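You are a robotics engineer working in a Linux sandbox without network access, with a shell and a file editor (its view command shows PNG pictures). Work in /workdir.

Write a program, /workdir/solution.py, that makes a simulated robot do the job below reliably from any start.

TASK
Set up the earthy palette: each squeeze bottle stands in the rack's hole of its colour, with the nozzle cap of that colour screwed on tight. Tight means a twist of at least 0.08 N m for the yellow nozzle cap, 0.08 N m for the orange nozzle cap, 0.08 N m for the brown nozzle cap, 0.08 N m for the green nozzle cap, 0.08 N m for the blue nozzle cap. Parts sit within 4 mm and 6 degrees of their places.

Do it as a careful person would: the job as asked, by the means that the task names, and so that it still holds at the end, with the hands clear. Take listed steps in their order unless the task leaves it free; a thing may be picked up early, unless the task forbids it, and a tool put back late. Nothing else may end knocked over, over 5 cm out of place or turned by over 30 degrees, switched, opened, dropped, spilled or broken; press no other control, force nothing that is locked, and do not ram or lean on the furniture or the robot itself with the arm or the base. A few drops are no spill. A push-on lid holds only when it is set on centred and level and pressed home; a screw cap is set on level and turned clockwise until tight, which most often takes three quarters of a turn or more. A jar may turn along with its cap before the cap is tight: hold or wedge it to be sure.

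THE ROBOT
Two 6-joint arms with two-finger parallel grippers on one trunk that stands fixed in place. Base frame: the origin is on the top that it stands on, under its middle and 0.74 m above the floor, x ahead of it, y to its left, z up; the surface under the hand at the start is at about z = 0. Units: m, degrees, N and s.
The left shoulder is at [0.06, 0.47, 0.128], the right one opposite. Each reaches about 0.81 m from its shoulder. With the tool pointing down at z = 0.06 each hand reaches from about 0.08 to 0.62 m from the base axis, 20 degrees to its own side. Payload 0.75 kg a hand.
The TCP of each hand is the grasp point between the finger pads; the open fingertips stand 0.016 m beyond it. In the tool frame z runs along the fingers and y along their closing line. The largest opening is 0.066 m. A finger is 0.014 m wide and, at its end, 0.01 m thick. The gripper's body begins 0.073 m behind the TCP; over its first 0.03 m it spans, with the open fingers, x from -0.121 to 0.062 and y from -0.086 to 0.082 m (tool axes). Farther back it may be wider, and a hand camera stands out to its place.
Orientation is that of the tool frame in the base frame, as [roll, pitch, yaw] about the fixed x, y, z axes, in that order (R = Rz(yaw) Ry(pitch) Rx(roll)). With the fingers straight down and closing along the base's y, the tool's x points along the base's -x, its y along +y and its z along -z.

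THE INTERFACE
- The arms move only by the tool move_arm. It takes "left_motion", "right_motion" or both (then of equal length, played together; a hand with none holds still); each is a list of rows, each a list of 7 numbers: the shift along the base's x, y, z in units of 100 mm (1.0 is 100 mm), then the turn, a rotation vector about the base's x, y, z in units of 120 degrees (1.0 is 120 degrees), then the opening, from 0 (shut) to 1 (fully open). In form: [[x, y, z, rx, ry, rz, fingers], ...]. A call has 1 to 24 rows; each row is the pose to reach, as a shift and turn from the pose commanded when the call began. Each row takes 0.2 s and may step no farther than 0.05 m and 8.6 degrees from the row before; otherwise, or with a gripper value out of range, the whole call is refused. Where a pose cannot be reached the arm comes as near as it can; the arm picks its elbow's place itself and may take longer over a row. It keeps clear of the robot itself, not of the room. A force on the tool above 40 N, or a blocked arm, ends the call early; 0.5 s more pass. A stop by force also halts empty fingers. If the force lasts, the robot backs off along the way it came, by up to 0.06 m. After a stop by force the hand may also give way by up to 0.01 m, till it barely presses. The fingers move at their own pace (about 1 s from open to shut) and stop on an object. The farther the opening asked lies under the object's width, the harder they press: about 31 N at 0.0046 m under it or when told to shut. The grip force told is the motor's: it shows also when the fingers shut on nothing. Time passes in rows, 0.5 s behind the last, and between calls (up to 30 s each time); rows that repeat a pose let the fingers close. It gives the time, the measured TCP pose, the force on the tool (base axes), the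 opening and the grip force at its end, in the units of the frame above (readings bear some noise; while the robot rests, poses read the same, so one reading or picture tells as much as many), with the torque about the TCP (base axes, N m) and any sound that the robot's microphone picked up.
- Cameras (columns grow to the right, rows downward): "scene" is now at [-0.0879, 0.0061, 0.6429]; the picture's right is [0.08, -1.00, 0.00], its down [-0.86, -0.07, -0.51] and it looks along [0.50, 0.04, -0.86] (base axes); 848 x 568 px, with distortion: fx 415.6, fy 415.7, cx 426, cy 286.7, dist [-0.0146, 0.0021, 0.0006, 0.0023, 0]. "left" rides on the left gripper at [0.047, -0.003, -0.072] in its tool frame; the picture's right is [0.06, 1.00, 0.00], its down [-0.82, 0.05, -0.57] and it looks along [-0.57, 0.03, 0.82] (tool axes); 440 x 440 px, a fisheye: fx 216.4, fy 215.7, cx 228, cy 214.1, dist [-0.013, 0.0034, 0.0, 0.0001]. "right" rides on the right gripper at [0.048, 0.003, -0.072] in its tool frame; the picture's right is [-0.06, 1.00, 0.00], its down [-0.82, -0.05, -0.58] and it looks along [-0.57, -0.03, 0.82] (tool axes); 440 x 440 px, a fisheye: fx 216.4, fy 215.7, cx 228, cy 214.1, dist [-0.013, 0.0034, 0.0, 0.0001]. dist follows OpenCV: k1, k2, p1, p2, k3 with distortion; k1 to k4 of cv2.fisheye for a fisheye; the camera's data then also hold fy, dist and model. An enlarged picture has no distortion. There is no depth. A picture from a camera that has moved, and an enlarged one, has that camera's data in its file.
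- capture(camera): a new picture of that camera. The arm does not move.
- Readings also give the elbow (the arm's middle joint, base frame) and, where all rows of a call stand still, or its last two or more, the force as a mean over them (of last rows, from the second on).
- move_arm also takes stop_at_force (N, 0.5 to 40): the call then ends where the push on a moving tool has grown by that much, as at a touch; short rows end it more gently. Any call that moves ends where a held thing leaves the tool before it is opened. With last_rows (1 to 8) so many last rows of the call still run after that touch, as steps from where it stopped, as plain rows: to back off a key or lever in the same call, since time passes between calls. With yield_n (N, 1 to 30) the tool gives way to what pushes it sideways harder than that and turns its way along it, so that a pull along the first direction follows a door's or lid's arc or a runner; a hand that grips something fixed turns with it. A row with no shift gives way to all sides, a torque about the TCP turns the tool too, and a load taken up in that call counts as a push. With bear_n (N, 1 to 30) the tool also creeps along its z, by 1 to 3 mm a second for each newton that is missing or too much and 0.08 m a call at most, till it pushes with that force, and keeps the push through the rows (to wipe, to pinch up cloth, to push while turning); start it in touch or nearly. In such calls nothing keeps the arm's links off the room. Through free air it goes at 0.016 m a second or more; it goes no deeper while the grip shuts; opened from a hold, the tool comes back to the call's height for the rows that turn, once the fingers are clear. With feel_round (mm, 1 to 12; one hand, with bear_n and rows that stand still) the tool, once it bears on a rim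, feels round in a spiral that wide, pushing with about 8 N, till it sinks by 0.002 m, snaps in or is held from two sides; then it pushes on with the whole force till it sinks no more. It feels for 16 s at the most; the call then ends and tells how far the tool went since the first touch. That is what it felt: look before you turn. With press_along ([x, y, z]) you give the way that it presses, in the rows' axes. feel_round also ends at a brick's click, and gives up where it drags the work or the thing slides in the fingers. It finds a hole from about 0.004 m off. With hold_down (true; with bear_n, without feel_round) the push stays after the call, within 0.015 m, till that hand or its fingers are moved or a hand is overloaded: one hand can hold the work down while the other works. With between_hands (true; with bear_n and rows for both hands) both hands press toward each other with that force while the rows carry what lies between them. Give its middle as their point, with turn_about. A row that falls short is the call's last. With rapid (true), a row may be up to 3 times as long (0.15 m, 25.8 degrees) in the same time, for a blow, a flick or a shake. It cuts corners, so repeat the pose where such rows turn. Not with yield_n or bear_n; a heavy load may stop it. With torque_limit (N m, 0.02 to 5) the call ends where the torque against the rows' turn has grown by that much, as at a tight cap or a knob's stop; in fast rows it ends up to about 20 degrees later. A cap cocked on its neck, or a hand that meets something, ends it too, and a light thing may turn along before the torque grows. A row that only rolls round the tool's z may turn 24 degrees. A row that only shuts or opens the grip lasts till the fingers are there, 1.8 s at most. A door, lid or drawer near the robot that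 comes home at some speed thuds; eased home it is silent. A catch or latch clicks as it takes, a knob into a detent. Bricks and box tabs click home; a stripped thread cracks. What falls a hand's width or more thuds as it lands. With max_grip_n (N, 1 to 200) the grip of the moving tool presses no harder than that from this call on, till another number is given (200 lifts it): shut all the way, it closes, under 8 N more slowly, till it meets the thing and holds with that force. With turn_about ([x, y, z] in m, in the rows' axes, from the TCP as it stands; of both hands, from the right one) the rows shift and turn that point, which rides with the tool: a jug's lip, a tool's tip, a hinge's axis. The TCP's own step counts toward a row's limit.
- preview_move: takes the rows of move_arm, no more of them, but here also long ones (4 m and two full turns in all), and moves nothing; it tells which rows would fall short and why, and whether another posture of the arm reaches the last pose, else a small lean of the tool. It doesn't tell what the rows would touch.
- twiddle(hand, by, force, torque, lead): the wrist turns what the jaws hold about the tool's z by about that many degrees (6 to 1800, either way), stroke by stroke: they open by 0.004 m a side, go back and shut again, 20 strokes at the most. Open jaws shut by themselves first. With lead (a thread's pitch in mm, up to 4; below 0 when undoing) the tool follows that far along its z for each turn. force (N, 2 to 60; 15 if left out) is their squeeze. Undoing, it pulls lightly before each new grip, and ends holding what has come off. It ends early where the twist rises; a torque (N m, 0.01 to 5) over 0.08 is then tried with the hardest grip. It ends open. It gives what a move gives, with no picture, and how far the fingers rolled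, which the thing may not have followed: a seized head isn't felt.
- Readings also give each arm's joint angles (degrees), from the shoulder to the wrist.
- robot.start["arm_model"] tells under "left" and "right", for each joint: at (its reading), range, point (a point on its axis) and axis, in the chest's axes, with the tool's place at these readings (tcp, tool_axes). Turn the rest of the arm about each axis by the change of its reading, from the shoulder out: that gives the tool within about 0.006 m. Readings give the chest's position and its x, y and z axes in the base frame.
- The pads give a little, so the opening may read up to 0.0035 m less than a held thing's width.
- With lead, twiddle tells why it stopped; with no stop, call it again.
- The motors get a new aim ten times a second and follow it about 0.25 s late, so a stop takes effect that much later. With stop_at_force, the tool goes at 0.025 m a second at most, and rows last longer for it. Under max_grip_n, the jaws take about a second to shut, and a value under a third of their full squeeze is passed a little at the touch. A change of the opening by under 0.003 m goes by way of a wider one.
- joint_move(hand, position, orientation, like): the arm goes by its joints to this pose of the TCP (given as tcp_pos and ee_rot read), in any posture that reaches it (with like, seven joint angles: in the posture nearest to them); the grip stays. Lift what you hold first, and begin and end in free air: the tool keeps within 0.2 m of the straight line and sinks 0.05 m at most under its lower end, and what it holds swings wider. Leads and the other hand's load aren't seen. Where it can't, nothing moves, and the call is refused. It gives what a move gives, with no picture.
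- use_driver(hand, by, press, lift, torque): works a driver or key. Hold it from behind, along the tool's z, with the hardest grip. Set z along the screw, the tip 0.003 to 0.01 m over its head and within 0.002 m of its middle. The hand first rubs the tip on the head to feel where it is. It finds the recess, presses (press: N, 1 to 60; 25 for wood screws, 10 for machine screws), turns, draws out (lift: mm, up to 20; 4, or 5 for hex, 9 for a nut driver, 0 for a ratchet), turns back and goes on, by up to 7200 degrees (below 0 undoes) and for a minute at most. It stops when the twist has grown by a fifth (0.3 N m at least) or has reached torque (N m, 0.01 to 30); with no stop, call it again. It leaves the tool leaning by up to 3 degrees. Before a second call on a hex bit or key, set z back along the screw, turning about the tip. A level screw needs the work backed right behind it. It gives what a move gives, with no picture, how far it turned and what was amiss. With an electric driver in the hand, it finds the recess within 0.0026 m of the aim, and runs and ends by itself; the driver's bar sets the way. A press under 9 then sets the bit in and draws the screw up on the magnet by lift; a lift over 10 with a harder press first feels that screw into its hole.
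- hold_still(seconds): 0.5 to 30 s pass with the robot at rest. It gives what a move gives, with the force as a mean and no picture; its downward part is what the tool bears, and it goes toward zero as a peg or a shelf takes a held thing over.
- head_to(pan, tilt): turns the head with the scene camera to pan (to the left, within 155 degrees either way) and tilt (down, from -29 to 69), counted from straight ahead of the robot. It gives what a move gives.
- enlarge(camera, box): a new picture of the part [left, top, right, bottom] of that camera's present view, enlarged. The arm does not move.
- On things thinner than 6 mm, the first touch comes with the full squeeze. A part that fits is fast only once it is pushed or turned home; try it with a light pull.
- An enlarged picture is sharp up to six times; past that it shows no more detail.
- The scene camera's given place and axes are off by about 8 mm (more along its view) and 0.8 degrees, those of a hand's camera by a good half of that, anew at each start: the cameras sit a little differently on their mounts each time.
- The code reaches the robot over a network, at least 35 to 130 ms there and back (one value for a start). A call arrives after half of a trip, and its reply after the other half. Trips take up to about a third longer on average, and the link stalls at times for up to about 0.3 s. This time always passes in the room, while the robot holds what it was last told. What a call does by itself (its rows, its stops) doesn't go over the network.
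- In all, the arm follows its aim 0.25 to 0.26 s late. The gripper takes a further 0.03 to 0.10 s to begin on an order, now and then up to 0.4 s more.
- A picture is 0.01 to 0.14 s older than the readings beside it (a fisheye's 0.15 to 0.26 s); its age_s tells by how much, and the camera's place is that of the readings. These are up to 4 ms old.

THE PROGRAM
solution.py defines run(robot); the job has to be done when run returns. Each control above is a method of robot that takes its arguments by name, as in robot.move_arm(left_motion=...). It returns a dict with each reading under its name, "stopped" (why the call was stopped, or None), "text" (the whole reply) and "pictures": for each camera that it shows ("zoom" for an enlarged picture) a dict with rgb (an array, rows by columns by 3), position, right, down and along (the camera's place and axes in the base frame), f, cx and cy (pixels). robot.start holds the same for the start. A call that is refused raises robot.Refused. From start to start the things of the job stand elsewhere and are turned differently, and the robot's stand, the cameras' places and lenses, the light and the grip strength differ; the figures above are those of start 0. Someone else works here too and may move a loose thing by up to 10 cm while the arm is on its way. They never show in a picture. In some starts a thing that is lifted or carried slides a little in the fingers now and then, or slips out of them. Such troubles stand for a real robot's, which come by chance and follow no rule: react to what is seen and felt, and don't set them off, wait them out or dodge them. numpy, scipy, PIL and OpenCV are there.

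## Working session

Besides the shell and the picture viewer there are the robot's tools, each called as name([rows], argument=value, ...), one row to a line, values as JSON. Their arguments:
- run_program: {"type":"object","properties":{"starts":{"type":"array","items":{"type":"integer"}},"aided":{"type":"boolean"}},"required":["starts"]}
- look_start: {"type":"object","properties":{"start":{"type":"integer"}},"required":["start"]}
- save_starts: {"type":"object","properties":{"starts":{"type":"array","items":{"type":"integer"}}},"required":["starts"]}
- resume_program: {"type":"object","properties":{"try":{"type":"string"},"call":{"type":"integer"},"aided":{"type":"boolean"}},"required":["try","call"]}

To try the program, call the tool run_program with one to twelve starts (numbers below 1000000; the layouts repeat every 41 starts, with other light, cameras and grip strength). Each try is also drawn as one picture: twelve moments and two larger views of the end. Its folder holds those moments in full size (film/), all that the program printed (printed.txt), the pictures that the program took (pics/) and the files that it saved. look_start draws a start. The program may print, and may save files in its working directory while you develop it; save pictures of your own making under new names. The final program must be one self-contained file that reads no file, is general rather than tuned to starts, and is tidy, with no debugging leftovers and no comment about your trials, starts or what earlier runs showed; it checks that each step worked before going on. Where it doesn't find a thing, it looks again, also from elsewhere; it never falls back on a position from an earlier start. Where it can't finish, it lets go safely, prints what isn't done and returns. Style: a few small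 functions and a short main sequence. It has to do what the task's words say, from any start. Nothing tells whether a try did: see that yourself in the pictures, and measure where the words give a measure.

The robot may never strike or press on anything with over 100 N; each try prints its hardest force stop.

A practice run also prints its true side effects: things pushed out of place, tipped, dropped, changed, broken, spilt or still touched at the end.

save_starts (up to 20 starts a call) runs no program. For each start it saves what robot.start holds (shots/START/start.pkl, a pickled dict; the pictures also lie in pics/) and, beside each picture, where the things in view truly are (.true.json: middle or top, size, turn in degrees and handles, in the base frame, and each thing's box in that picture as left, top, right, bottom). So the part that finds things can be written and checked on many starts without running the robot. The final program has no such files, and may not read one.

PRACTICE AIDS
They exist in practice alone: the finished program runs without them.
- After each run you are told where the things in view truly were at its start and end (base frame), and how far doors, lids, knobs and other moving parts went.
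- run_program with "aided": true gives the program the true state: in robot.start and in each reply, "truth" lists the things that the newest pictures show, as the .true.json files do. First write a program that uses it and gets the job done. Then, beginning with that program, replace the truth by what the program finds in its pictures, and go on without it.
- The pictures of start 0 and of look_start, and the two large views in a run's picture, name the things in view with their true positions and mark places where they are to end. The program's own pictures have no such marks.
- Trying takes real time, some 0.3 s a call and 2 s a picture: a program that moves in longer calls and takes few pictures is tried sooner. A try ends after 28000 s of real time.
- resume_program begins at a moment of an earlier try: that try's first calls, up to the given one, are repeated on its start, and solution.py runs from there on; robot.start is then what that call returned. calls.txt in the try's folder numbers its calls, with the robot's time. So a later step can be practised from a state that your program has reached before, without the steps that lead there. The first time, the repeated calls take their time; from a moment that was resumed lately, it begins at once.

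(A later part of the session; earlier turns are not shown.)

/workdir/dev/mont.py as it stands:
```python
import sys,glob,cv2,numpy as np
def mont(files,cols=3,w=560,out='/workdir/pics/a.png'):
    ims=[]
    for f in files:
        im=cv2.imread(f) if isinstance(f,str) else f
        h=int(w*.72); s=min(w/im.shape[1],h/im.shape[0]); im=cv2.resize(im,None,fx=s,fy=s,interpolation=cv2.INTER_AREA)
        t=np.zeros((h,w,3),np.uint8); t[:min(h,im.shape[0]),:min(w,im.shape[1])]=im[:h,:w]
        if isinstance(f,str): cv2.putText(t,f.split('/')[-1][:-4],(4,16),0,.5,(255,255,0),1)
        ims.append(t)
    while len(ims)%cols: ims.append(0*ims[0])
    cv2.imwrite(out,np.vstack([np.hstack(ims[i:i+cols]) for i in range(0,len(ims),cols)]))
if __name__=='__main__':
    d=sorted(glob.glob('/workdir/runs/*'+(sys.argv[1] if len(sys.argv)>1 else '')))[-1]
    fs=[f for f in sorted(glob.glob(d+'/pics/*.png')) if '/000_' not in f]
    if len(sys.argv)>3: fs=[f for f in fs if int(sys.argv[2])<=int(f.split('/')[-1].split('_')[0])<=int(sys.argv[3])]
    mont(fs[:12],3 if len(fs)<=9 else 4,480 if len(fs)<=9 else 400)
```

```bash
cd /workdir/dev; cat harness.py build.py ed.py; cat t6.py fake.py; cat bench.py sv3.py t12.py
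```

```text
# ================================================================ HARNESS (development only)
import traceback, pickle
np.set_printoptions(precision=1, suppress=True, linewidth=200)
H = {"truth": {}, "clock": 0, "file": None, "cell": None}


def log(*a):
    print("%4.0f" % H["clock"], *a, file=H["file"], flush=True)


def tname(t):
    return f"{t.colour} {'squeeze bottle' if t.shape is BOTTLE else 'nozzle cap'}"


def short(t):
    return t.colour[:2] + t.shape.name[0].upper()


def terr(t, pose):
    tr = H["truth"].get(tname(t))
    if tr is None or pose is None:
        return "-"
    return f"{(carry(H.get('frame', np.eye(4)), middle_of(t.shape, pose)[None])[0] - tr['centre']) * 1000} tilt {tilt_of(pose):.0f}/{tr['tilt']}"


def rack_err(pose):
    t = H["truth"].get("paint bottle rack")
    return "-" if t is None else step_between(shift(*t["centre"][:2], 0.048) @ turn(Z, t["yaw"]), pose) * [1e3, 1e3, 1e3, 1, 1, 1]


class Spy:
    def __init__(self, robot):
        self.robot, self.start, self.Refused = robot, robot.start, robot.Refused
        self.take(robot.start)

    def take(self, reply):
        H["clock"], H["reply"] = reply.get("clock", H["clock"]), reply
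        H["fresh"] = {t["name"] for t in reply.get("truth") or []}
        for t in reply.get("truth") or []:
            H["truth"][t["name"]] = t
        if "sound" in reply["text"].lower() or "heard" in reply["text"].lower():
            log("SOUND", [l for l in reply["text"].split("\n") if "sound" in l.lower() or "heard" in l.lower()])
        if "short" in reply["text"].lower():
            log("SHORT", [l[:200] for l in reply["text"].split("\n") if "short" in l.lower()])
        return reply

    def __getattr__(self, name):
        H["calls"] = H.get("calls", 0) + 1

        def call(**kw):
            reply = self.take(getattr(self.robot, name)(**kw))
            for side in SIDES:
                if side + "_motion" in kw:
                    print(H["calls"], "%.1f" % H["clock"], side[0], len(kw[side + "_motion"]), np.array(reply[side + "_tcp_pos"]) * 1000, "q", np.delete(reply[side + "_joint angles"], 2),
                          "F", reply[side + "_contact_force"], "T", reply[side + "_ft_torque"], "w %.1f" % (1000 * reply[side + "_grip_width"]), (reply["stopped"] or "")[:90], file=H["trace"], flush=True)
            return reply
        return call


def wrap(name, after=None, before=None, owner=None):
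    space = globals()
    inner = getattr(owner, name) if owner else space[name]

    def outer(*a, **k):
        if before:
            before(*a, **k)
        r = inner(*a, **k)
        if after:
            after(r, *a, **k)
        return r
    setattr(owner, name, outer) if owner else space.__setitem__(name, outer)


def keep(view, **more):
    H["kept"] = H.get("kept", 0) + 1
    data = dict(view.__dict__, **more)
    data["rgb"] = data["rgb"].astype(np.uint8)
    for k in ("tones", "paints"):
        data.pop(k, None)
    data["truth"] = dict(H["truth"])
    pickle.dump(data, open("v%03d.pkl" % H["kept"], "wb"))
    return "v%03d" % H["kept"]


def cell_state(cell):
    return dict(rack=cell.rack, board=cell.board, leaflet=cell.leaflet, table=cell.table, loose={short(t): p for t, p in cell.loose.items()},
                placed=[short(t) for t in cell.placed], tight=[short(t) for t in cell.tight])


def after_cal(r, cell):
    log("  sightings", H["cal"])
    for c in [cell.head, *cell.arms]:
        log("  cal", c.name, c.errors * np.where(c.DOUBT < 0.1, 1000, 1), c.grey)
    t = H["truth"].get("paint bottle rack")
    if t:
        H["frame"] = shift(*(np.array([*t["centre"][:2], 0.048]) - place(cell.rack)))
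    lf, bd = H["truth"].get("palette leaflet"), H["truth"].get("bottle work board")
    log("  rack", rack_err(cell.rack), "board", bd and (place(cell.board) - bd["centre"]) * 1000, "leaflet", lf and (place(cell.leaflet) - lf["centre"]) * 1000, "table", cell.table.ravel() * 1000)


def on_sink(r, arm, tool, overlap):
    t = arm.held
    tr, tb = H["truth"].get(tname(t)), H["truth"].get(tname(Thing(t.colour, BOTTLE)))
    rel = "" if tr is None or t.shape is BOTTLE else f"true rel {(np.array(tr['centre']) - tb['centre']) * 1000} tilts {tr['tilt']} {tb['tilt']}"
    log("   sink", r, (place(arm.tool) - place(tool)) * 1000, rel)


wrap("calibrate", after_cal)
wrap("find_rack", lambda r, view, *a: log("  find_rack %.2f" % r.share, rack_err(r.pose)))
wrap("adjust", lambda r, cell, s: (H.update(cal=H.get("cal", "") + " %.2f:%.1f" % (s[-1][2].share, r.max())), keep(s[-1][1])))
wrap("locate", lambda r, cell, view, thing, point, reach: log("  locate", short(thing), terr(thing, r) if r is not None else "NONE", keep(view, what=short(thing), point=point, reach=reach, cell=cell_state(cell))))
wrap("carry_out", before=lambda cell, m: log("MOVE", short(m.thing), m.arm.side, "cost %.1f" % m.cost, "home" if np.allclose(m.target, cell.goal(m.thing)) else place(m.target) * 1000, "tilt %.0f" % (180 - tilt_of(m.release.tool)), "real %.0f" % (time.time() - H["t0"])))
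wrap("check_hold", lambda r, arm, view: log("   hold", terr(arm.held, arm.tool @ arm.hold), "pinch", place(arm.hold @ shift(z=arm.held.shape.pinch)) * 1000, arm.hold[:3, 2] * 57.3, keep(view, what=short(arm.held), tool=arm.tool, hold=arm.hold, cell=cell_state(H["cell"]))))
wrap("neck_of", lambda r, cell, view, t: log("   neck", terr(Thing(t.colour, BOTTLE), r @ shift(z=SLEEVE - BOTTLE.length)), "off hole", (place(r) - place(cell.goal(t))) * 1000, "rack", rack_err(cell.rack)))
wrap("sink", on_sink)
wrap("shows_in_place", lambda r, cell, view, t: log("   in place", short(t), r, keep(view, what=short(t), cell=cell_state(cell))))
wrap("spin", lambda r, arm, angle: angle > 0 and log("    spin %.0f tz %.2f" % (angle, arm.twist), H["reply"][arm.side + "_contact_force"], H["truth"].get(tname(H["cap"]), {}).get("centre")), owner=Arm)
wrap("tighten", before=lambda cell, cap: (H.update(cap=cap), log("TIGHTEN", short(cap))))
def on_recover(cell):
    log("RECOVER", traceback.format_exc().strip().split("\n")[-1][:250])
    H["setbacks"] = H.get("setbacks", 0) + 1
    if H["setbacks"] > MAX_SETBACKS:
        raise RuntimeError("too many setbacks")


MAX_SETBACKS = 5
wrap("recover", before=on_recover)
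wrap("sweep", before=lambda cell: log("SWEEP", [short(t) for t in cell.missing()]))
wrap("__init__", lambda r, cell, robot: H.update(cell=cell), owner=Cell)
job = run


def run(robot):
    H["file"], H["trace"], H["t0"] = open("log.txt", "w"), open("trace.txt", "w"), time.time()
    try:
        job(Spy(robot))
    except Exception:
        log(traceback.format_exc())
        print("CRASH", traceback.format_exc().strip().split("\n")[-1][:100])
    log("END real %.0f cpu %.0f calls %d" % (time.time() - H["t0"], time.process_time(), H["calls"]))
import glob,sys
s=''.join(open(f).read() for f in sorted(glob.glob('/workdir/dev/p[0-9].py'))).rstrip()+'\n'
open('/workdir/dev/main.py','w').write(s)
if len(sys.argv)>1: open('/workdir/solution.py','w').write(s+(open('/workdir/dev/harness.py').read() if sys.argv[1]=='dev' else ''))
def sub(f,a,b,n=1):
    f='/workdir/dev/'+f; s=open(f).read(); assert s.count(a)>=1,(f,a); assert n==0 or s.count(a)==1,('many',f,a); open(f,'w').write(s.replace(a,b))
def swap(f,a,b,new):
    f='/workdir/dev/'+f; s=open(f).read(); i=s.index(a); j=s.index(b,i+1) if b else len(s); open(f,'w').write(s[:i]+new+s[j:])
from fake import *
import sys
rng=np.random.default_rng(int(sys.argv[3]) if len(sys.argv)>3 else 0)
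for n in range(int(sys.argv[1]),int(sys.argv[2])):
    c,T,st=fake_cell(n); t0=time.time()
    for k,t in T.items():
        if 'squeeze' in k or 'nozzle' in k:
            th=thing_of(k); yaw=0
            if t['tilt']:
                for _ in range(50):
                    yaw=rng.uniform(0,360); P=shift(*t['centre'])@turn(Z,yaw)@turn(Y,t['tilt'])@shift(z=-th.shape.length/2)
                    b=moved_balls(P,thing_balls(th.shape)); o=c.thing_balls()
                    if (c.board_gap(b[:,:3])-b[:,3]).min()>0 and (len(o)==0 or (cdist(b[:,:3],o[:,:3])-o[:,3]-b[:,3:]).min()>0.003): break
            c.loose[th]=shift(*t['centre'])@turn(Z,yaw)@turn(Y,t['tilt'])@shift(z=-th.shape.length/2)
    out=[]; far=max(min(norm((place(c.goal(t))-shoulder_of(s))[:2]) for s in SIDES) for t in THINGS)
    for it in range(30):
        bottles=[t for t in c.loose if t.shape is BOTTLE]; caps=[t for t in c.loose if t.shape is CAP and Thing(t.colour,BOTTLE) in c.placed]
        m=next_move(c,bottles) or next_move(c,caps)
        if not m: break
        a=m.arm; hv=lambda t: joints_for(a.side,within_reach(a.side,shift(z=HOVER)@t)); flag=''
        if find_route(c,a,a.joints,hv(m.grasp.tool),hand_balls(m.grasp.opening)) is None: flag+='!1'
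        a.held=m.thing; a.hold=inv(m.grasp.tool)@c.loose[m.thing]; a.width=a.opening=2*m.thing.shape.radius; l0=tilt_of(c.loose[m.thing]); c.forget(m.thing)
        if find_route(c,a,hv(m.grasp.tool),hv(m.release.tool),hand_and_load(a)) is None: flag+='!2'
        a.held=None; home=np.allclose(m.target,c.goal(m.thing))
        if home: c.placed.add(m.thing)
        else: c.loose[m.thing]=m.target
        if find_route(c,a,hv(m.release.tool),a.joints,hand_balls(m.release.opening)) is None: flag+='!3'
        if home and m.thing.shape is CAP:
            try: flag+='s%d'%plan_strokes(c,m.thing)[2] if plan_strokes(c,m.thing)[2]<320 else ''
            except Setback: flag+='!4'
            c.tight.add(m.thing)
        if not home or m.cost>8 or flag: out.append('%s%s%s%s:%.0f%s'%(m.thing.colour[:2],m.thing.shape.name[0].upper(),'_' if l0>5 else '','' if home else '>L' if tilt_of(m.target)>5 else '>',m.cost,flag))
    print(n,'%.0fs far %.3f'%(time.time()-t0,far),it,' '.join(out),'LEFT' if c.loose else '',[(t.colour,t.shape.name,place(p)[:2],heading(p[:3,2]).round()) for t,p in c.loose.items()] or '',flush=True)
from util import *
import main
class FakeArm:
    def __init__(s,side): s.side=side; s.joints=parked(side); s.width=s.opening=WIDEST; s.held=None; s.hold=None
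def thing_of(k): return Thing(k.split()[0],BOTTLE if 'squeeze' in k else CAP)
def fake_cell(n):
    st,T=shot(n); c=Cell.__new__(Cell); c.arms=[FakeArm(s) for s in SIDES]
    c.rack=true_top(T['paint bottle rack']); c.mishaps=np.zeros((0,6)); c.loose={}; c.placed=set(); c.tight=set()
    lf=T['palette leaflet']['centre'] if 'palette leaflet' in T else [.57,0,0]
    c.board=true_top(T['bottle work board']) if 'bottle work board' in T else shift(.306,-.03,.014)@turn(Z,-90)
    c.leaflet=shift(lf[0]-.0965,lf[1],0)@turn(Z,-90)@turn(X,62)
    b=place(c.board); c.table=np.array([[-.05,b[1]-.62],[b[0]+.365,b[1]+.62]])
    return c,T,st
def loadview(f):
    d=pickle.load(open(f,'rb')); v=View.__new__(View); v.__dict__.update(d); v.rgb=v.rgb.astype(np.float32); v.tones=np.log(v.rgb+10); v.in_front=d.get('in_front',v.blockers[:28 if v.size[0]==440 else 0]); return v
def unshort(k): return Thing([c for c in COLOURS if c[:2]==k[:2]][0],BOTTLE if k[2]=='B' else CAP)
def cell_from(st):
    c=Cell.__new__(Cell); c.arms=[FakeArm(s) for s in SIDES]; c.__dict__.update(st); c.mishaps=np.zeros((0,6))
    c.loose={unshort(k):p for k,p in st['loose'].items()}; c.placed=set(map(unshort,st['placed'])); c.tight=set(map(unshort,st['tight'])); return c
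from fake import *
import sys,main,os
ft=main.fit_thing; last=[]
def f(*a):
    r=ft(*a); last.append(r.share); return r
main.fit_thing=f
rows=[]; t0=time.time()
for d in sorted(sum((glob.glob('/workdir/runs/'+a+'*') for a in sys.argv[1:]),[])):
    for p in sorted(glob.glob(d+'/v*.pkl')):
        v=loadview(p)
        if not hasattr(v,'point'): continue
        c=cell_from(v.cell); th=unshort(v.what); c.loose.pop(th,None)
        t=v.truth.get(f"{th.colour} {'squeeze bottle' if th.shape is BOTTLE else 'nozzle cap'}")
        if t is None: continue
        tc=np.array(t['centre']); ray=unit(v.point-place(v.pose)); off=norm(np.cross(tc-place(v.pose),ray))
        last.clear(); P=main.locate(c,v,th,v.point,v.reach); name=p[14:-4]+' '+v.what+(' H' if v.fisheye else ' z' if v.size[0]==440 else ' S')
        fr=np.array(v.truth['paint bottle rack']['centre'])*[1,1,0]-place(c.rack)*[1,1,0]
        if P is None:
            rows.append(('miss' if off<v.reach+.005 else 'none',name,max(last,default=0),off*1000))
        else:
            e=norm(middle_of(th.shape,P)+fr-tc)*1000; rows.append(('ok' if e<12 and abs(tilt_of(P)-t['tilt'])<10 else 'WRONG',name,max(last),e))
for k in ('ok','none'): print(k,sum(r[0]==k for r in rows),np.percentile([r[2] for r in rows if r[0]==k] or [0],[0,2,10,50,90,100]))
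for r in rows:
    if r[0] in('miss','WRONG') or r[0]=='ok' and r[2]<.55 or r[0]=='none' and r[2]>.4: print(r[0],r[1],'%.2f %.0f'%r[2:])
print('%.2f s each'%((time.time()-t0)/len(rows)))
from fake import *
import sys,main
ft=main.fit_thing; last=[]
def f(*a):
    r=ft(*a); last.append(r); return r
main.fit_thing=f
def show(f,W=400):
    v=loadview(f); c=cell_from(v.cell); th=unshort(v.what); last.clear()
    if hasattr(v,'hold'): P=v.tool@v.hold
    elif hasattr(v,'point'): c.loose.pop(th,None); main.locate(c,v,th,v.point,v.reach); P=max(last,key=lambda r:r.share).pose if last else shift(*v.point)
    else: main.shows_in_place(c,v,th); P=last[-1].pose
    o=moved_outline(P,round_outline(th.shape,place(inv(P)@v.pose))); s=v.sees(o[:,:3]); middle=middle_of(th.shape,P)
    mm=norm(v.project(middle+np.eye(3)/1000)-v.project(middle[None]))/np.sqrt(2); reach=max(.8*mm,2)
    px,nr,fo=find_edges(v,v.tones,o,reach); u=v.project(o[:,:3]); good=fo&(abs(((u-px)*nr).sum(1))<reach/2)
    z=int(W/(np.ptp(u,axis=0).max()*1.25))+1
    im=draw(v,o[s&good],o[s&~good],o[~s],z=z,gamma=.7); m=((u.min(0)+u.max(0))/2*z).astype(int); h=int(np.ptp(u,axis=0).max()*z*.75)
    im=cv2.resize(im[max(0,m[1]-h):m[1]+h,max(0,m[0]-h):m[0]+h],(W,W),interpolation=cv2.INTER_AREA)
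    cv2.putText(im,'%s %s %.2f'%(f[14:-4].replace('start',''),v.what,good[s].mean()),(4,14),0,.45,(255,255,255),1); return im
ims=[]
for a in sys.argv[1:]:
    if '_' in a: d='/workdir/runs/'+a.replace('_','_start')
    else: ims.append(show(f'{d}/v{int(a):03d}.pkl'))
n=4 if len(ims)>6 else 3
while len(ims)%n: ims.append(0*ims[0])
cv2.imwrite('/workdir/pics/a.png',np.vstack([np.hstack(ims[i:i+n]) for i in range(0,len(ims),n)]))
from fake import *
import sys
def mk(cls,side=None):
    o=cls.__new__(cls); o.errors=np.zeros(len(cls.DOUBT)); o.side=o.name=side; return o
for d in sorted(sum((glob.glob('/workdir/runs/'+a+'*') for a in sys.argv[1:]),[])):
    V=[loadview(p) for p in sorted(glob.glob(d+'/v*.pkl'))]; T=V[0].truth; tr=true_top(T['paint bottle rack'])
    cal=[v for v in V if not hasattr(v,'what')]; cal=[v for k,v in enumerate(cal) if all(v.rgb.sum()!=u.rgb.sum() for u in cal[:k])]
    c=Cell.__new__(Cell); c.head=mk(Head); c.arms=[mk(Arm,s) for s in SIDES]; S=[]; seen=set(); sh=[]
    for v in cal:
        cam=c.head if v.reading is None else min(c.arms,key=lambda a:norm(place(tool_at(a.side,v.reading)@shift(.047,0,-.072))-place(v.given))); v.pose=cam.true_pose(v)
        if cam is c.head: f=find_rack(v,shift(.3,0,.048),.3,np.arange(0,360,2.5),FREE); c.rack=levelled(f.pose,.048)
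        else: f=fit_outline(v,RACK_OUTLINE,c.rack if cam in seen else search_plane(v,RACK_OUTLINE,c.rack,.028,range(-8,9,2)),FREE,(10,6,4,2,1.5))
        sh.append(f.share)
        if f.share>.45: S.append((cam,v,f)); m=adjust(c,S); seen.add(cam)
    print(d[14:],'min share %.2f'%min(sh),len(S),'max misfit %.1f'%m.max(),(step_between(tr,c.rack)*[1e3,1e3,1e3,1,1,1])[[0,1,5]])
    E=[];F=tr@inv(c.rack)
    for v in V:
        if hasattr(v,'hold') or hasattr(v,'point') and v.fisheye:
            th=unshort(v.what); t=v.truth[f"{th.colour} {'squeeze bottle' if th.shape is BOTTLE else 'nozzle cap'}"]
            cam=min(c.arms,key=lambda a:norm(place(tool_at(a.side,v.reading)@shift(.047,0,-.072))-place(v.given)))
            if hasattr(v,'hold'):
                P=v.tool@v.hold; st=cell_from(v.cell); F0=tr@inv([u for u in V if hasattr(u,'cell')][0].cell['rack'])
                E.append(np.r_[middle_of(th.shape,F0@P)-t['centre'],middle_of(th.shape,F@cam.true_pose(v)@inv(v.pose)@P)-t['centre']]*1000)
    if E: print('    hold err rms old',np.sqrt((np.array(E)**2).mean(0))[:3],'new',np.sqrt((np.array(E)**2).mean(0))[3:],'max new',np.abs(E).max(0)[3:])
```

```bash
cd /workdir; ls runs | tail -20; du -sh runs; df -h . | tail -1; cat runs/031_*25*/log.txt | head -120
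```

```text
021_start15
022_start15
023_start15
024_start15
025_start15
026_start15
027_start15
028_start15
029_start13
029_start15
030_start0
030_start11
030_start27
030_start5
030_start7
031_start1
031_start15
031_start20
031_start25
031_start26
720M	runs
/dev/vda        252G  2.2G   79G   3% /
   4   find_rack 0.83 [-0.   1.6 -1.1 -0.2 -0.3 -0. ]
  17   find_rack 0.73 [-3.7 -2.   7.8 -1.2  1.7 -0.8]
  65   find_rack 0.71 [-11.3  -6.6   5.4   0.3   4.2   0.6]
 115   sightings  0.82:0.1 0.72:0.3 0.68:0.7 0.70:0.9 0.75:0.9 0.76:1.1 0.74:2.1 0.73:2.1 0.73:2.0 0.57:2.0 0.70:2.1 0.74:4.1 0.67:4.0
 115   cal scene [ 5.4 -7.   3.   0.2  0.3  0.7] [99.  97.2 92.3]
 115   cal left [-0.4  0.4 -0.1  2.2  0.1 -1.8 -5.6  2.2  4.9  0.5 -0.2 -0.1] [128.2 118.6 109.2]
 115   cal right [ 2.1 -0.2  0.  -4.1 -2.2  0.4 -2.4  1.   5.  -0.3 -0.3  0. ] [91.5 86.7 79.8]
 115   rack [ 1.6  1.  -0.  -0.  -0.   0.7] board [1.5 1.4 7. ] leaflet [ -86.6    1.9 -133. ] table [ -50. -575.  635.  680.]
 115   locate yeB [-2.6  0.6  0.3] tilt 0/0 v014
 115   locate orB [-0.4 -2.   0.5] tilt 0/0 v015
 115   locate brB [-1.5 -1.9  0.8] tilt 0/0 v016
 115   locate grB [-3.  -0.5  1.2] tilt 0/0 v017
 115   locate blB [-3.1 -2.7  2.3] tilt 0/0 v018
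 115   locate yeC [ 2.4 -1.5  0.5] tilt 0/0 v019
 115   locate orC [1.3 0.7 1.2] tilt 0/0 v020
 115   locate brC [ 1.1 -2.   0.4] tilt 0/0 v021
 115   locate grC [0.1 0.1 1.8] tilt 0/0 v022
 115   locate blC [ 1.7 -1.8  0.9] tilt 0/0 v023
 115 MOVE grB left cost 2.0 home tilt 0 real 119
 132   locate grB [-0.9  1.7 -0.2] tilt 0/0 v024
 141    hold [0.2 1.9 0.1] tilt 1/1 pinch [-0.9  0.2  6.5] [  0.    0.4 -57.3] v025
 149    sink True [-0.5 -0.8 -0.5] 
 155 MOVE blB left cost 2.2 home tilt 0 real 146
 161   locate blB [-1.5  1.6  3.4] tilt 0/0 v026
 171    hold [ 0.2  2.2 -0.1] tilt 1/1 pinch [-1.8  0.8 10.8] [ -0.4   0.4 -57.3] v027
 179    sink True [ 0.5 -0.2  0.3] 
 186 MOVE brB left cost 2.2 home tilt 0 real 174
 191   locate brB [-0.3  1.2  0.5] tilt 0/0 v028
 200    hold [ 0.4  1.6 -0.9] tilt 1/1 pinch [-1.3  0.7  8.3] [ -0.2   0.4 -57.3] v029
 208    sink True [-0.1 -0.1  0.6] 
 214 MOVE orB left cost 2.5 home tilt 10 real 204
 220   locate orB [ 0.8  0.6 -0.5] tilt 0/0 v030
 231    hold [ 0.4  2.2 -1.7] tilt 0/0 pinch [-0.3  1.3  9.4] [ -9.8   0.3 -56.5] v031
 242    sink True [-0.1  0.5 -0.7] 
 249 MOVE yeB left cost 7.0 home tilt 20 real 231
 254   locate yeB [-0.3  2.6 -1. ] tilt 0/0 v032
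 265    hold [ 0.4  3.1 -2.2] tilt 1/1 pinch [-1.4  0.9  6.4] [-18.9   0.7 -54.1] v033
 274    sink False [-0.  -0.  21.5] 
 280    sink True [-0.8 -0.5  0.8] 
 288 MOVE orC right cost 6.2 home tilt 0 real 262
 293   locate orC [ 4.5  0.7 -0.7] tilt 0/0 v034
 303    hold [-0.6 -0.2 -0.3] tilt 0/0 pinch [ 0.4 -0.9  7.4] [ -0.    0.1 -57.3] v035
 303    neck [ 0.2  0.6 -0. ] tilt 2/0 off hole [-0.8 -1.1 -0.1] rack [-0.  -0.1  0.  -0.  -0.   0.9]
 313    sink False [ 0.4 -0.1  6.4] true rel [ 0. -4. 74.] tilts 3 0
 317    sink False [0.7 0.5 6.6] true rel [ 1. -3. 74.] tilts 3 0
 321    sink True [-0.4  0.2 -0.9] true rel [ 0. -2. 65.] tilts 2 2
 328 TIGHTEN orC
 333    in place orC True v036
 345     spin 320 tz 0.05 [-0.5, 0.4, 14.8] [0.343, 0.002, 0.136]
 359     spin 320 tz 0.01 [12.1, -18.3, 21.0] [0.342, 0.002, 0.133]
 371     spin 40 tz 0.02 [2.6, -3.6, 15.7] [0.341, 0.002, 0.133]
 372     spin 20 tz 0.04 [4.4, -7.1, 15.4] [0.341, 0.002, 0.133]
 373     spin 20 tz 0.11 [4.3, -7.2, 15.3] [0.341, 0.002, 0.133]
 374     spin 20 tz 0.16 [-5.9, 9.0, 6.9] [0.341, 0.002, 0.133]
 374     spin 20 tz 0.15 [0.3, -2.0, 10.5] [0.341, 0.002, 0.133]
 375     spin 20 tz 0.10 [-4.6, 5.9, 8.1] [0.341, 0.002, 0.133]
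 376     spin 20 tz 0.11 [9.3, -16.7, 18.3] [0.341, 0.003, 0.133]
 377     spin 20 tz 0.16 [7.3, -11.3, 17.0] [0.341, 0.003, 0.133]
 378     spin 20 tz 0.20 [13.8, -22.0, 21.3] [0.341, 0.003, 0.133]
 385 MOVE yeC right cost 5.2 [ 400. -390.    0.] tilt 10 real 353
 394   locate yeC [ 3.9 -1.1  1.5] tilt 0/0 v037
 404    hold [5.7 0.8 0.7] tilt 1/1 pinch [-1.4 -1.2  9.4] [  9.1   0.4 -56.6] v038
 414 MOVE yeC right cost 3.0 home tilt 0 real 376
 417   locate yeC [ 6.6  0.9 -0.2] tilt 0/0 v039
 428    hold [ 0.2  1.  -0.3] tilt 1/0 pinch [ 1.6 -0.5  6.3] [ -0.4  -0.7 -57.3] v040
 428    neck [ 1.   0.1 -0.1] tilt 1/0 off hole [ 1.1  1.  -0.1] rack [ 0.2  0.3  0.  -0.  -0.   0.8]
 436    sink True [-1.   1.1 -0.2] true rel [ 0.  0. 66.] tilts 1 0
 442 TIGHTEN yeC
 451    in place yeC True v041
 462     spin 320 tz 0.04 [-7.9, -10.5, 7.2] [0.359, -0.062, 0.136]
 477     spin 320 tz 0.05 [-4.0, -3.3, 11.4] [0.359, -0.063, 0.134]
 489     spin 40 tz 0.02 [-2.0, -1.5, 9.2] [0.359, -0.061, 0.133]
 489     spin 20 tz 0.07 [4.5, 5.9, 19.0] [0.359, -0.061, 0.133]
 490     spin 20 tz 0.16 [-1.7, -0.4, 15.9] [0.359, -0.06, 0.133]
 491     spin 20 tz 0.13 [-5.7, -6.2, 14.0] [0.359, -0.06, 0.133]
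 492     spin 20 tz 0.16 [2.6, 2.4, 20.0] [0.359, -0.06, 0.133]
 493     spin 20 tz 0.12 [4.4, 5.0, 18.6] [0.359, -0.06, 0.133]
 493     spin 20 tz 0.15 [7.5, 9.0, 20.3] [0.359, -0.06, 0.133]
 494     spin 20 tz 0.13 [-8.4, -8.8, 7.6] [0.359, -0.06, 0.133]
 495     spin 20 tz 0.15 [-1.3, -1.3, 16.2] [0.36, -0.06, 0.133]
 496     spin 20 tz 0.18 [-0.8, -0.7, 17.5] [0.359, -0.061, 0.133]
 503 MOVE brC right cost 4.8 [220.   0.  14.] tilt 0 real 463
 512   locate brC [ 1.3 -2.5 -0. ] tilt 0/0 v042
 521    hold [-0.7 -1.7 -1.5] tilt 0/0 pinch [-2.4 -1.1  8.1] [ -0.2   0.3 -57.3] v043
 533 MOVE brC left cost 2.5 home tilt 0 real 483
 539   locate brC [ 0.8  0.9 -0.2] tilt 0/0 v044
 551    hold [ 0.8  1.  -0.9] tilt 1/1 pinch [-0.3  0.7  8.6] [ -0.2   0.8 -57.3] v045
 551    neck [ 0.5  0.4 -0. ] tilt 1/0 off hole [ 1.   0.2 -0. ] rack [ 1.1  2.3  0.  -0.  -0.   0.6]
 559    sink True [-0.3  0.3  0.5] true rel [ 0.  1. 66.] tilts 1 1
 565 TIGHTEN brC
 571    in place brC True v046
 583     spin 320 tz -0.00 [-1.1, 1.8, 14.0] [0.326, 0.063, 0.136]
 597     spin 320 tz 0.04 [-3.9, 6.9, 11.6] [0.326, 0.063, 0.133]
 609     spin 40 tz -0.00 [0.7, -2.1, 18.0] [0.327, 0.063, 0.133]
 610     spin 20 tz 0.06 [-2.3, 1.4, 15.8] [0.327, 0.063, 0.133]
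 611     spin 20 tz 0.09 [-0.8, -0.4, 17.5] [0.328, 0.063, 0.133]
 612     spin 20 tz 0.15 [4.3, -6.8, 21.4] [0.329, 0.062, 0.133]
 612     spin 20 tz 0.17 [1.1, -1.1, 16.9] [0.328, 0.061, 0.133]
 613     spin 20 tz 0.18 [3.9, -5.4, 18.6] [0.329, 0.062, 0.133]
 620 MOVE grC right cost 4.6 [190.  45.  14.] tilt 10 real 555
 628   locate grC [2.3 0.  1.1] tilt 0/0 v047
 640    hold [-1.  -3.2 -2. ] tilt 4/0 pinch [ 2.2 -0.7 10.2] [ -5.9   0.5 -57. ] v048
 652 MOVE grC left cost 2.2 home tilt 0 real 580
 657   locate grC [-0.6  0.9  2.1] tilt 0/0 v049
 666    hold [1.2 1.1 0.3] tilt 1/0 pinch [-1.4  1.3 10. ] [ -0.6   0.3 -57.3] v050
 666    neck [ 0.4  1.2 -0.1] tilt 0/0 off hole [ 0.5 -1.1 -0.1] rack [ 1.3  2.1  0.  -0.  -0.   0.6]
 675    sink True [-0.5  0.4  0.3] true rel [ 0.  0. 66.] tilts 1 1
 681 TIGHTEN grC
 686    in place grC True v051
 698     spin 320 tz -0.02 [4.5, -5.6, 18.1] [0.31, 0.125, 0.136]
 712     spin 320 tz -0.04 [2.6, -1.9, 14.8] [0.31, 0.125, 0.134]
 722     spin 40 tz -0.04 [-2.6, 2.7, 14.4] [0.311, 0.125, 0.133]
 723     spin 20 tz 0.04 [-6.9, 7.0, 14.0] [0.312, 0.125, 0.133]
 723     spin 20 tz 0.14 [-0.4, 2.2, 17.0] [0.313, 0.125, 0.133]
 724     spin 20 tz 0.19 [-4.7, 4.6, 17.0] [0.313, 0.124, 0.133]
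 725     spin 20 tz 0.23 [0.3, 0.0, 21.3] [0.313, 0.123, 0.133]
 732 MOVE blC right cost 4.7 [145.   0.  14.] tilt 10 real 649
 740   locate blC [ 2.7 -2.4  1.6] tilt 0/0 v052
 752    hold [-0.3 -2.1 -1.3] tilt 1/1 pinch [-3.9 -0.5  9.2] [  9.5   0.4 -56.5] v053
 763 MOVE blC left cost 2.2 home tilt 0 real 671
```

```bash
cd /workdir/dev; python -c "import scipy,cv2,numpy;print(scipy.__version__,cv2.__version__,numpy.__version__)"; cat util.py t13.py; cat ../runs/031_start1/log.txt | tail -32
```

```text
1.16.1 4.12.0 2.3.5
import json,glob,pickle,time,cv2,numpy as np
from main import *
from mont import mont
np.set_printoptions(precision=2,suppress=True,linewidth=200)
def shot(n):
    T={}
    for f in glob.glob(f'/workdir/shots/{n}/pics/*.true.json'):
        for t in json.load(open(f))['things']: T[t['name']]=t
    return pickle.load(open(f'/workdir/shots/{n}/start.pkl','rb')),T
def loadpic(f):
    p=json.load(open(f+'.json')); p['rgb']=cv2.imread(f+'.png')[...,::-1].copy(); return p
def draw(v,*pts,z=1,gamma=1):
    im=cv2.resize((255*(v.rgb[...,::-1]/255)**gamma).astype(np.uint8),None,fx=z,fy=z,interpolation=cv2.INTER_CUBIC)
    for P,c in zip(pts,[(255,255,0),(255,0,255),(0,255,0),(0,0,255)]*9):
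        for q in (v.project(P[:,:3]) if P.shape[1]>2 else P):
            if np.isfinite(q).all() and abs(q).max()<5000: cv2.circle(im,(int(round((q[0]+.5)*z-.5)),int(round((q[1]+.5)*z-.5))),1,c,-1)
    return im
def true_top(t): return shift(*t['centre'][:2],t['centre'][2]+t['size'][2]/2)@turn(Z,t['yaw'])
from fake import *
import sys
R=[]
for d in sorted(sum((glob.glob('/workdir/runs/'+a+'*') for a in sys.argv[1:]),[])):
    for p in sorted(glob.glob(d+'/v*.pkl')):
        v=loadview(p)
        if not hasattr(v,'hold') or v.what[2]!='C': continue
        c=cell_from(v.cell); th=unshort(v.what); P=v.tool@v.hold
        if norm(place(P)[:2]-place(c.goal(th))[:2])>.04: continue
        v.in_front=v.blockers; v.block(c.thing_balls()); t=v.truth[th.colour+' nozzle cap']; tb=v.truth[th.colour+' squeeze bottle']
        out=[]
        for sp in (FLAT,np.array([.02,.02,.002,.3,.3,4]),FREE):
            f=fit_outline(v,RACK_OUTLINE,c.rack,sp,(5,3,2,1.5)); g=f.pose@shift(HOLES_X[COLOURS.index(th.colour)],HOLE_Y,.051-HOLE_DEPTH)
            out+=[f.share,*((middle_of(CAP,P)-place(g))-(np.array(t['centre'])-tb['centre']))*1000]
        R.append(out); print(p[14:-4],np.array(out).round(1))
    (fit_in if np.allclose(move.target, cell.goal(move.thing)) else set_down)(cell, move)
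    ~~~~~~~~~~~~~~~~~~~~~~~~~~~~~~~~~~~~~~~~~~~~~~~~~~~~~~~~~~~~~~~~~~~~~~~~~^^^^^^^^^^^^
  File "solution.py", line 1192, in set_down
    let_go(arm, move.release.opening)
    ~~~~~~^^^^^^^^^^^^^^^^^^^^^^^^^^^
  File "solution.py", line 1175, in let_go
    arm.grip(opening)
    ~~~~~~~~^^^^^^^^^
  File "solution.py", line 618, in grip
    self.send(self.command[None])
    ~~~~~~~~~^^^^^^^^^^^^^^^^^^^^
  File "solution.py", line 565, in send
    raise Setback(f"the {self.side} arm was stopped: {reply['stopped'] or 'out of reach'}")
<run_path>.Setback: the left arm was stopped: stopped in row 1 (left hand): the force on the tool passed its limit at 46 N (the readings are from after the stop); the commanded pose is now the measured one

During handling of the above exception, another exception occurred:

Traceback (most recent call last):
  File "solution.py", line 1493, in run
    job(Spy(robot))
    ~~~^^^^^^^^^^^^
  File "solution.py", line 1353, in run
    recover(cell)
    ~~~~~~~^^^^^^
  File "solution.py", line 1423, in outer
    before(*a, **k)
    ~~~~~~^^^^^^^^^
  File "solution.py", line 1480, in on_recover
    raise RuntimeError("too many setbacks")
RuntimeError: too many setbacks

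 970 END real 860 cpu 150 calls 560
```

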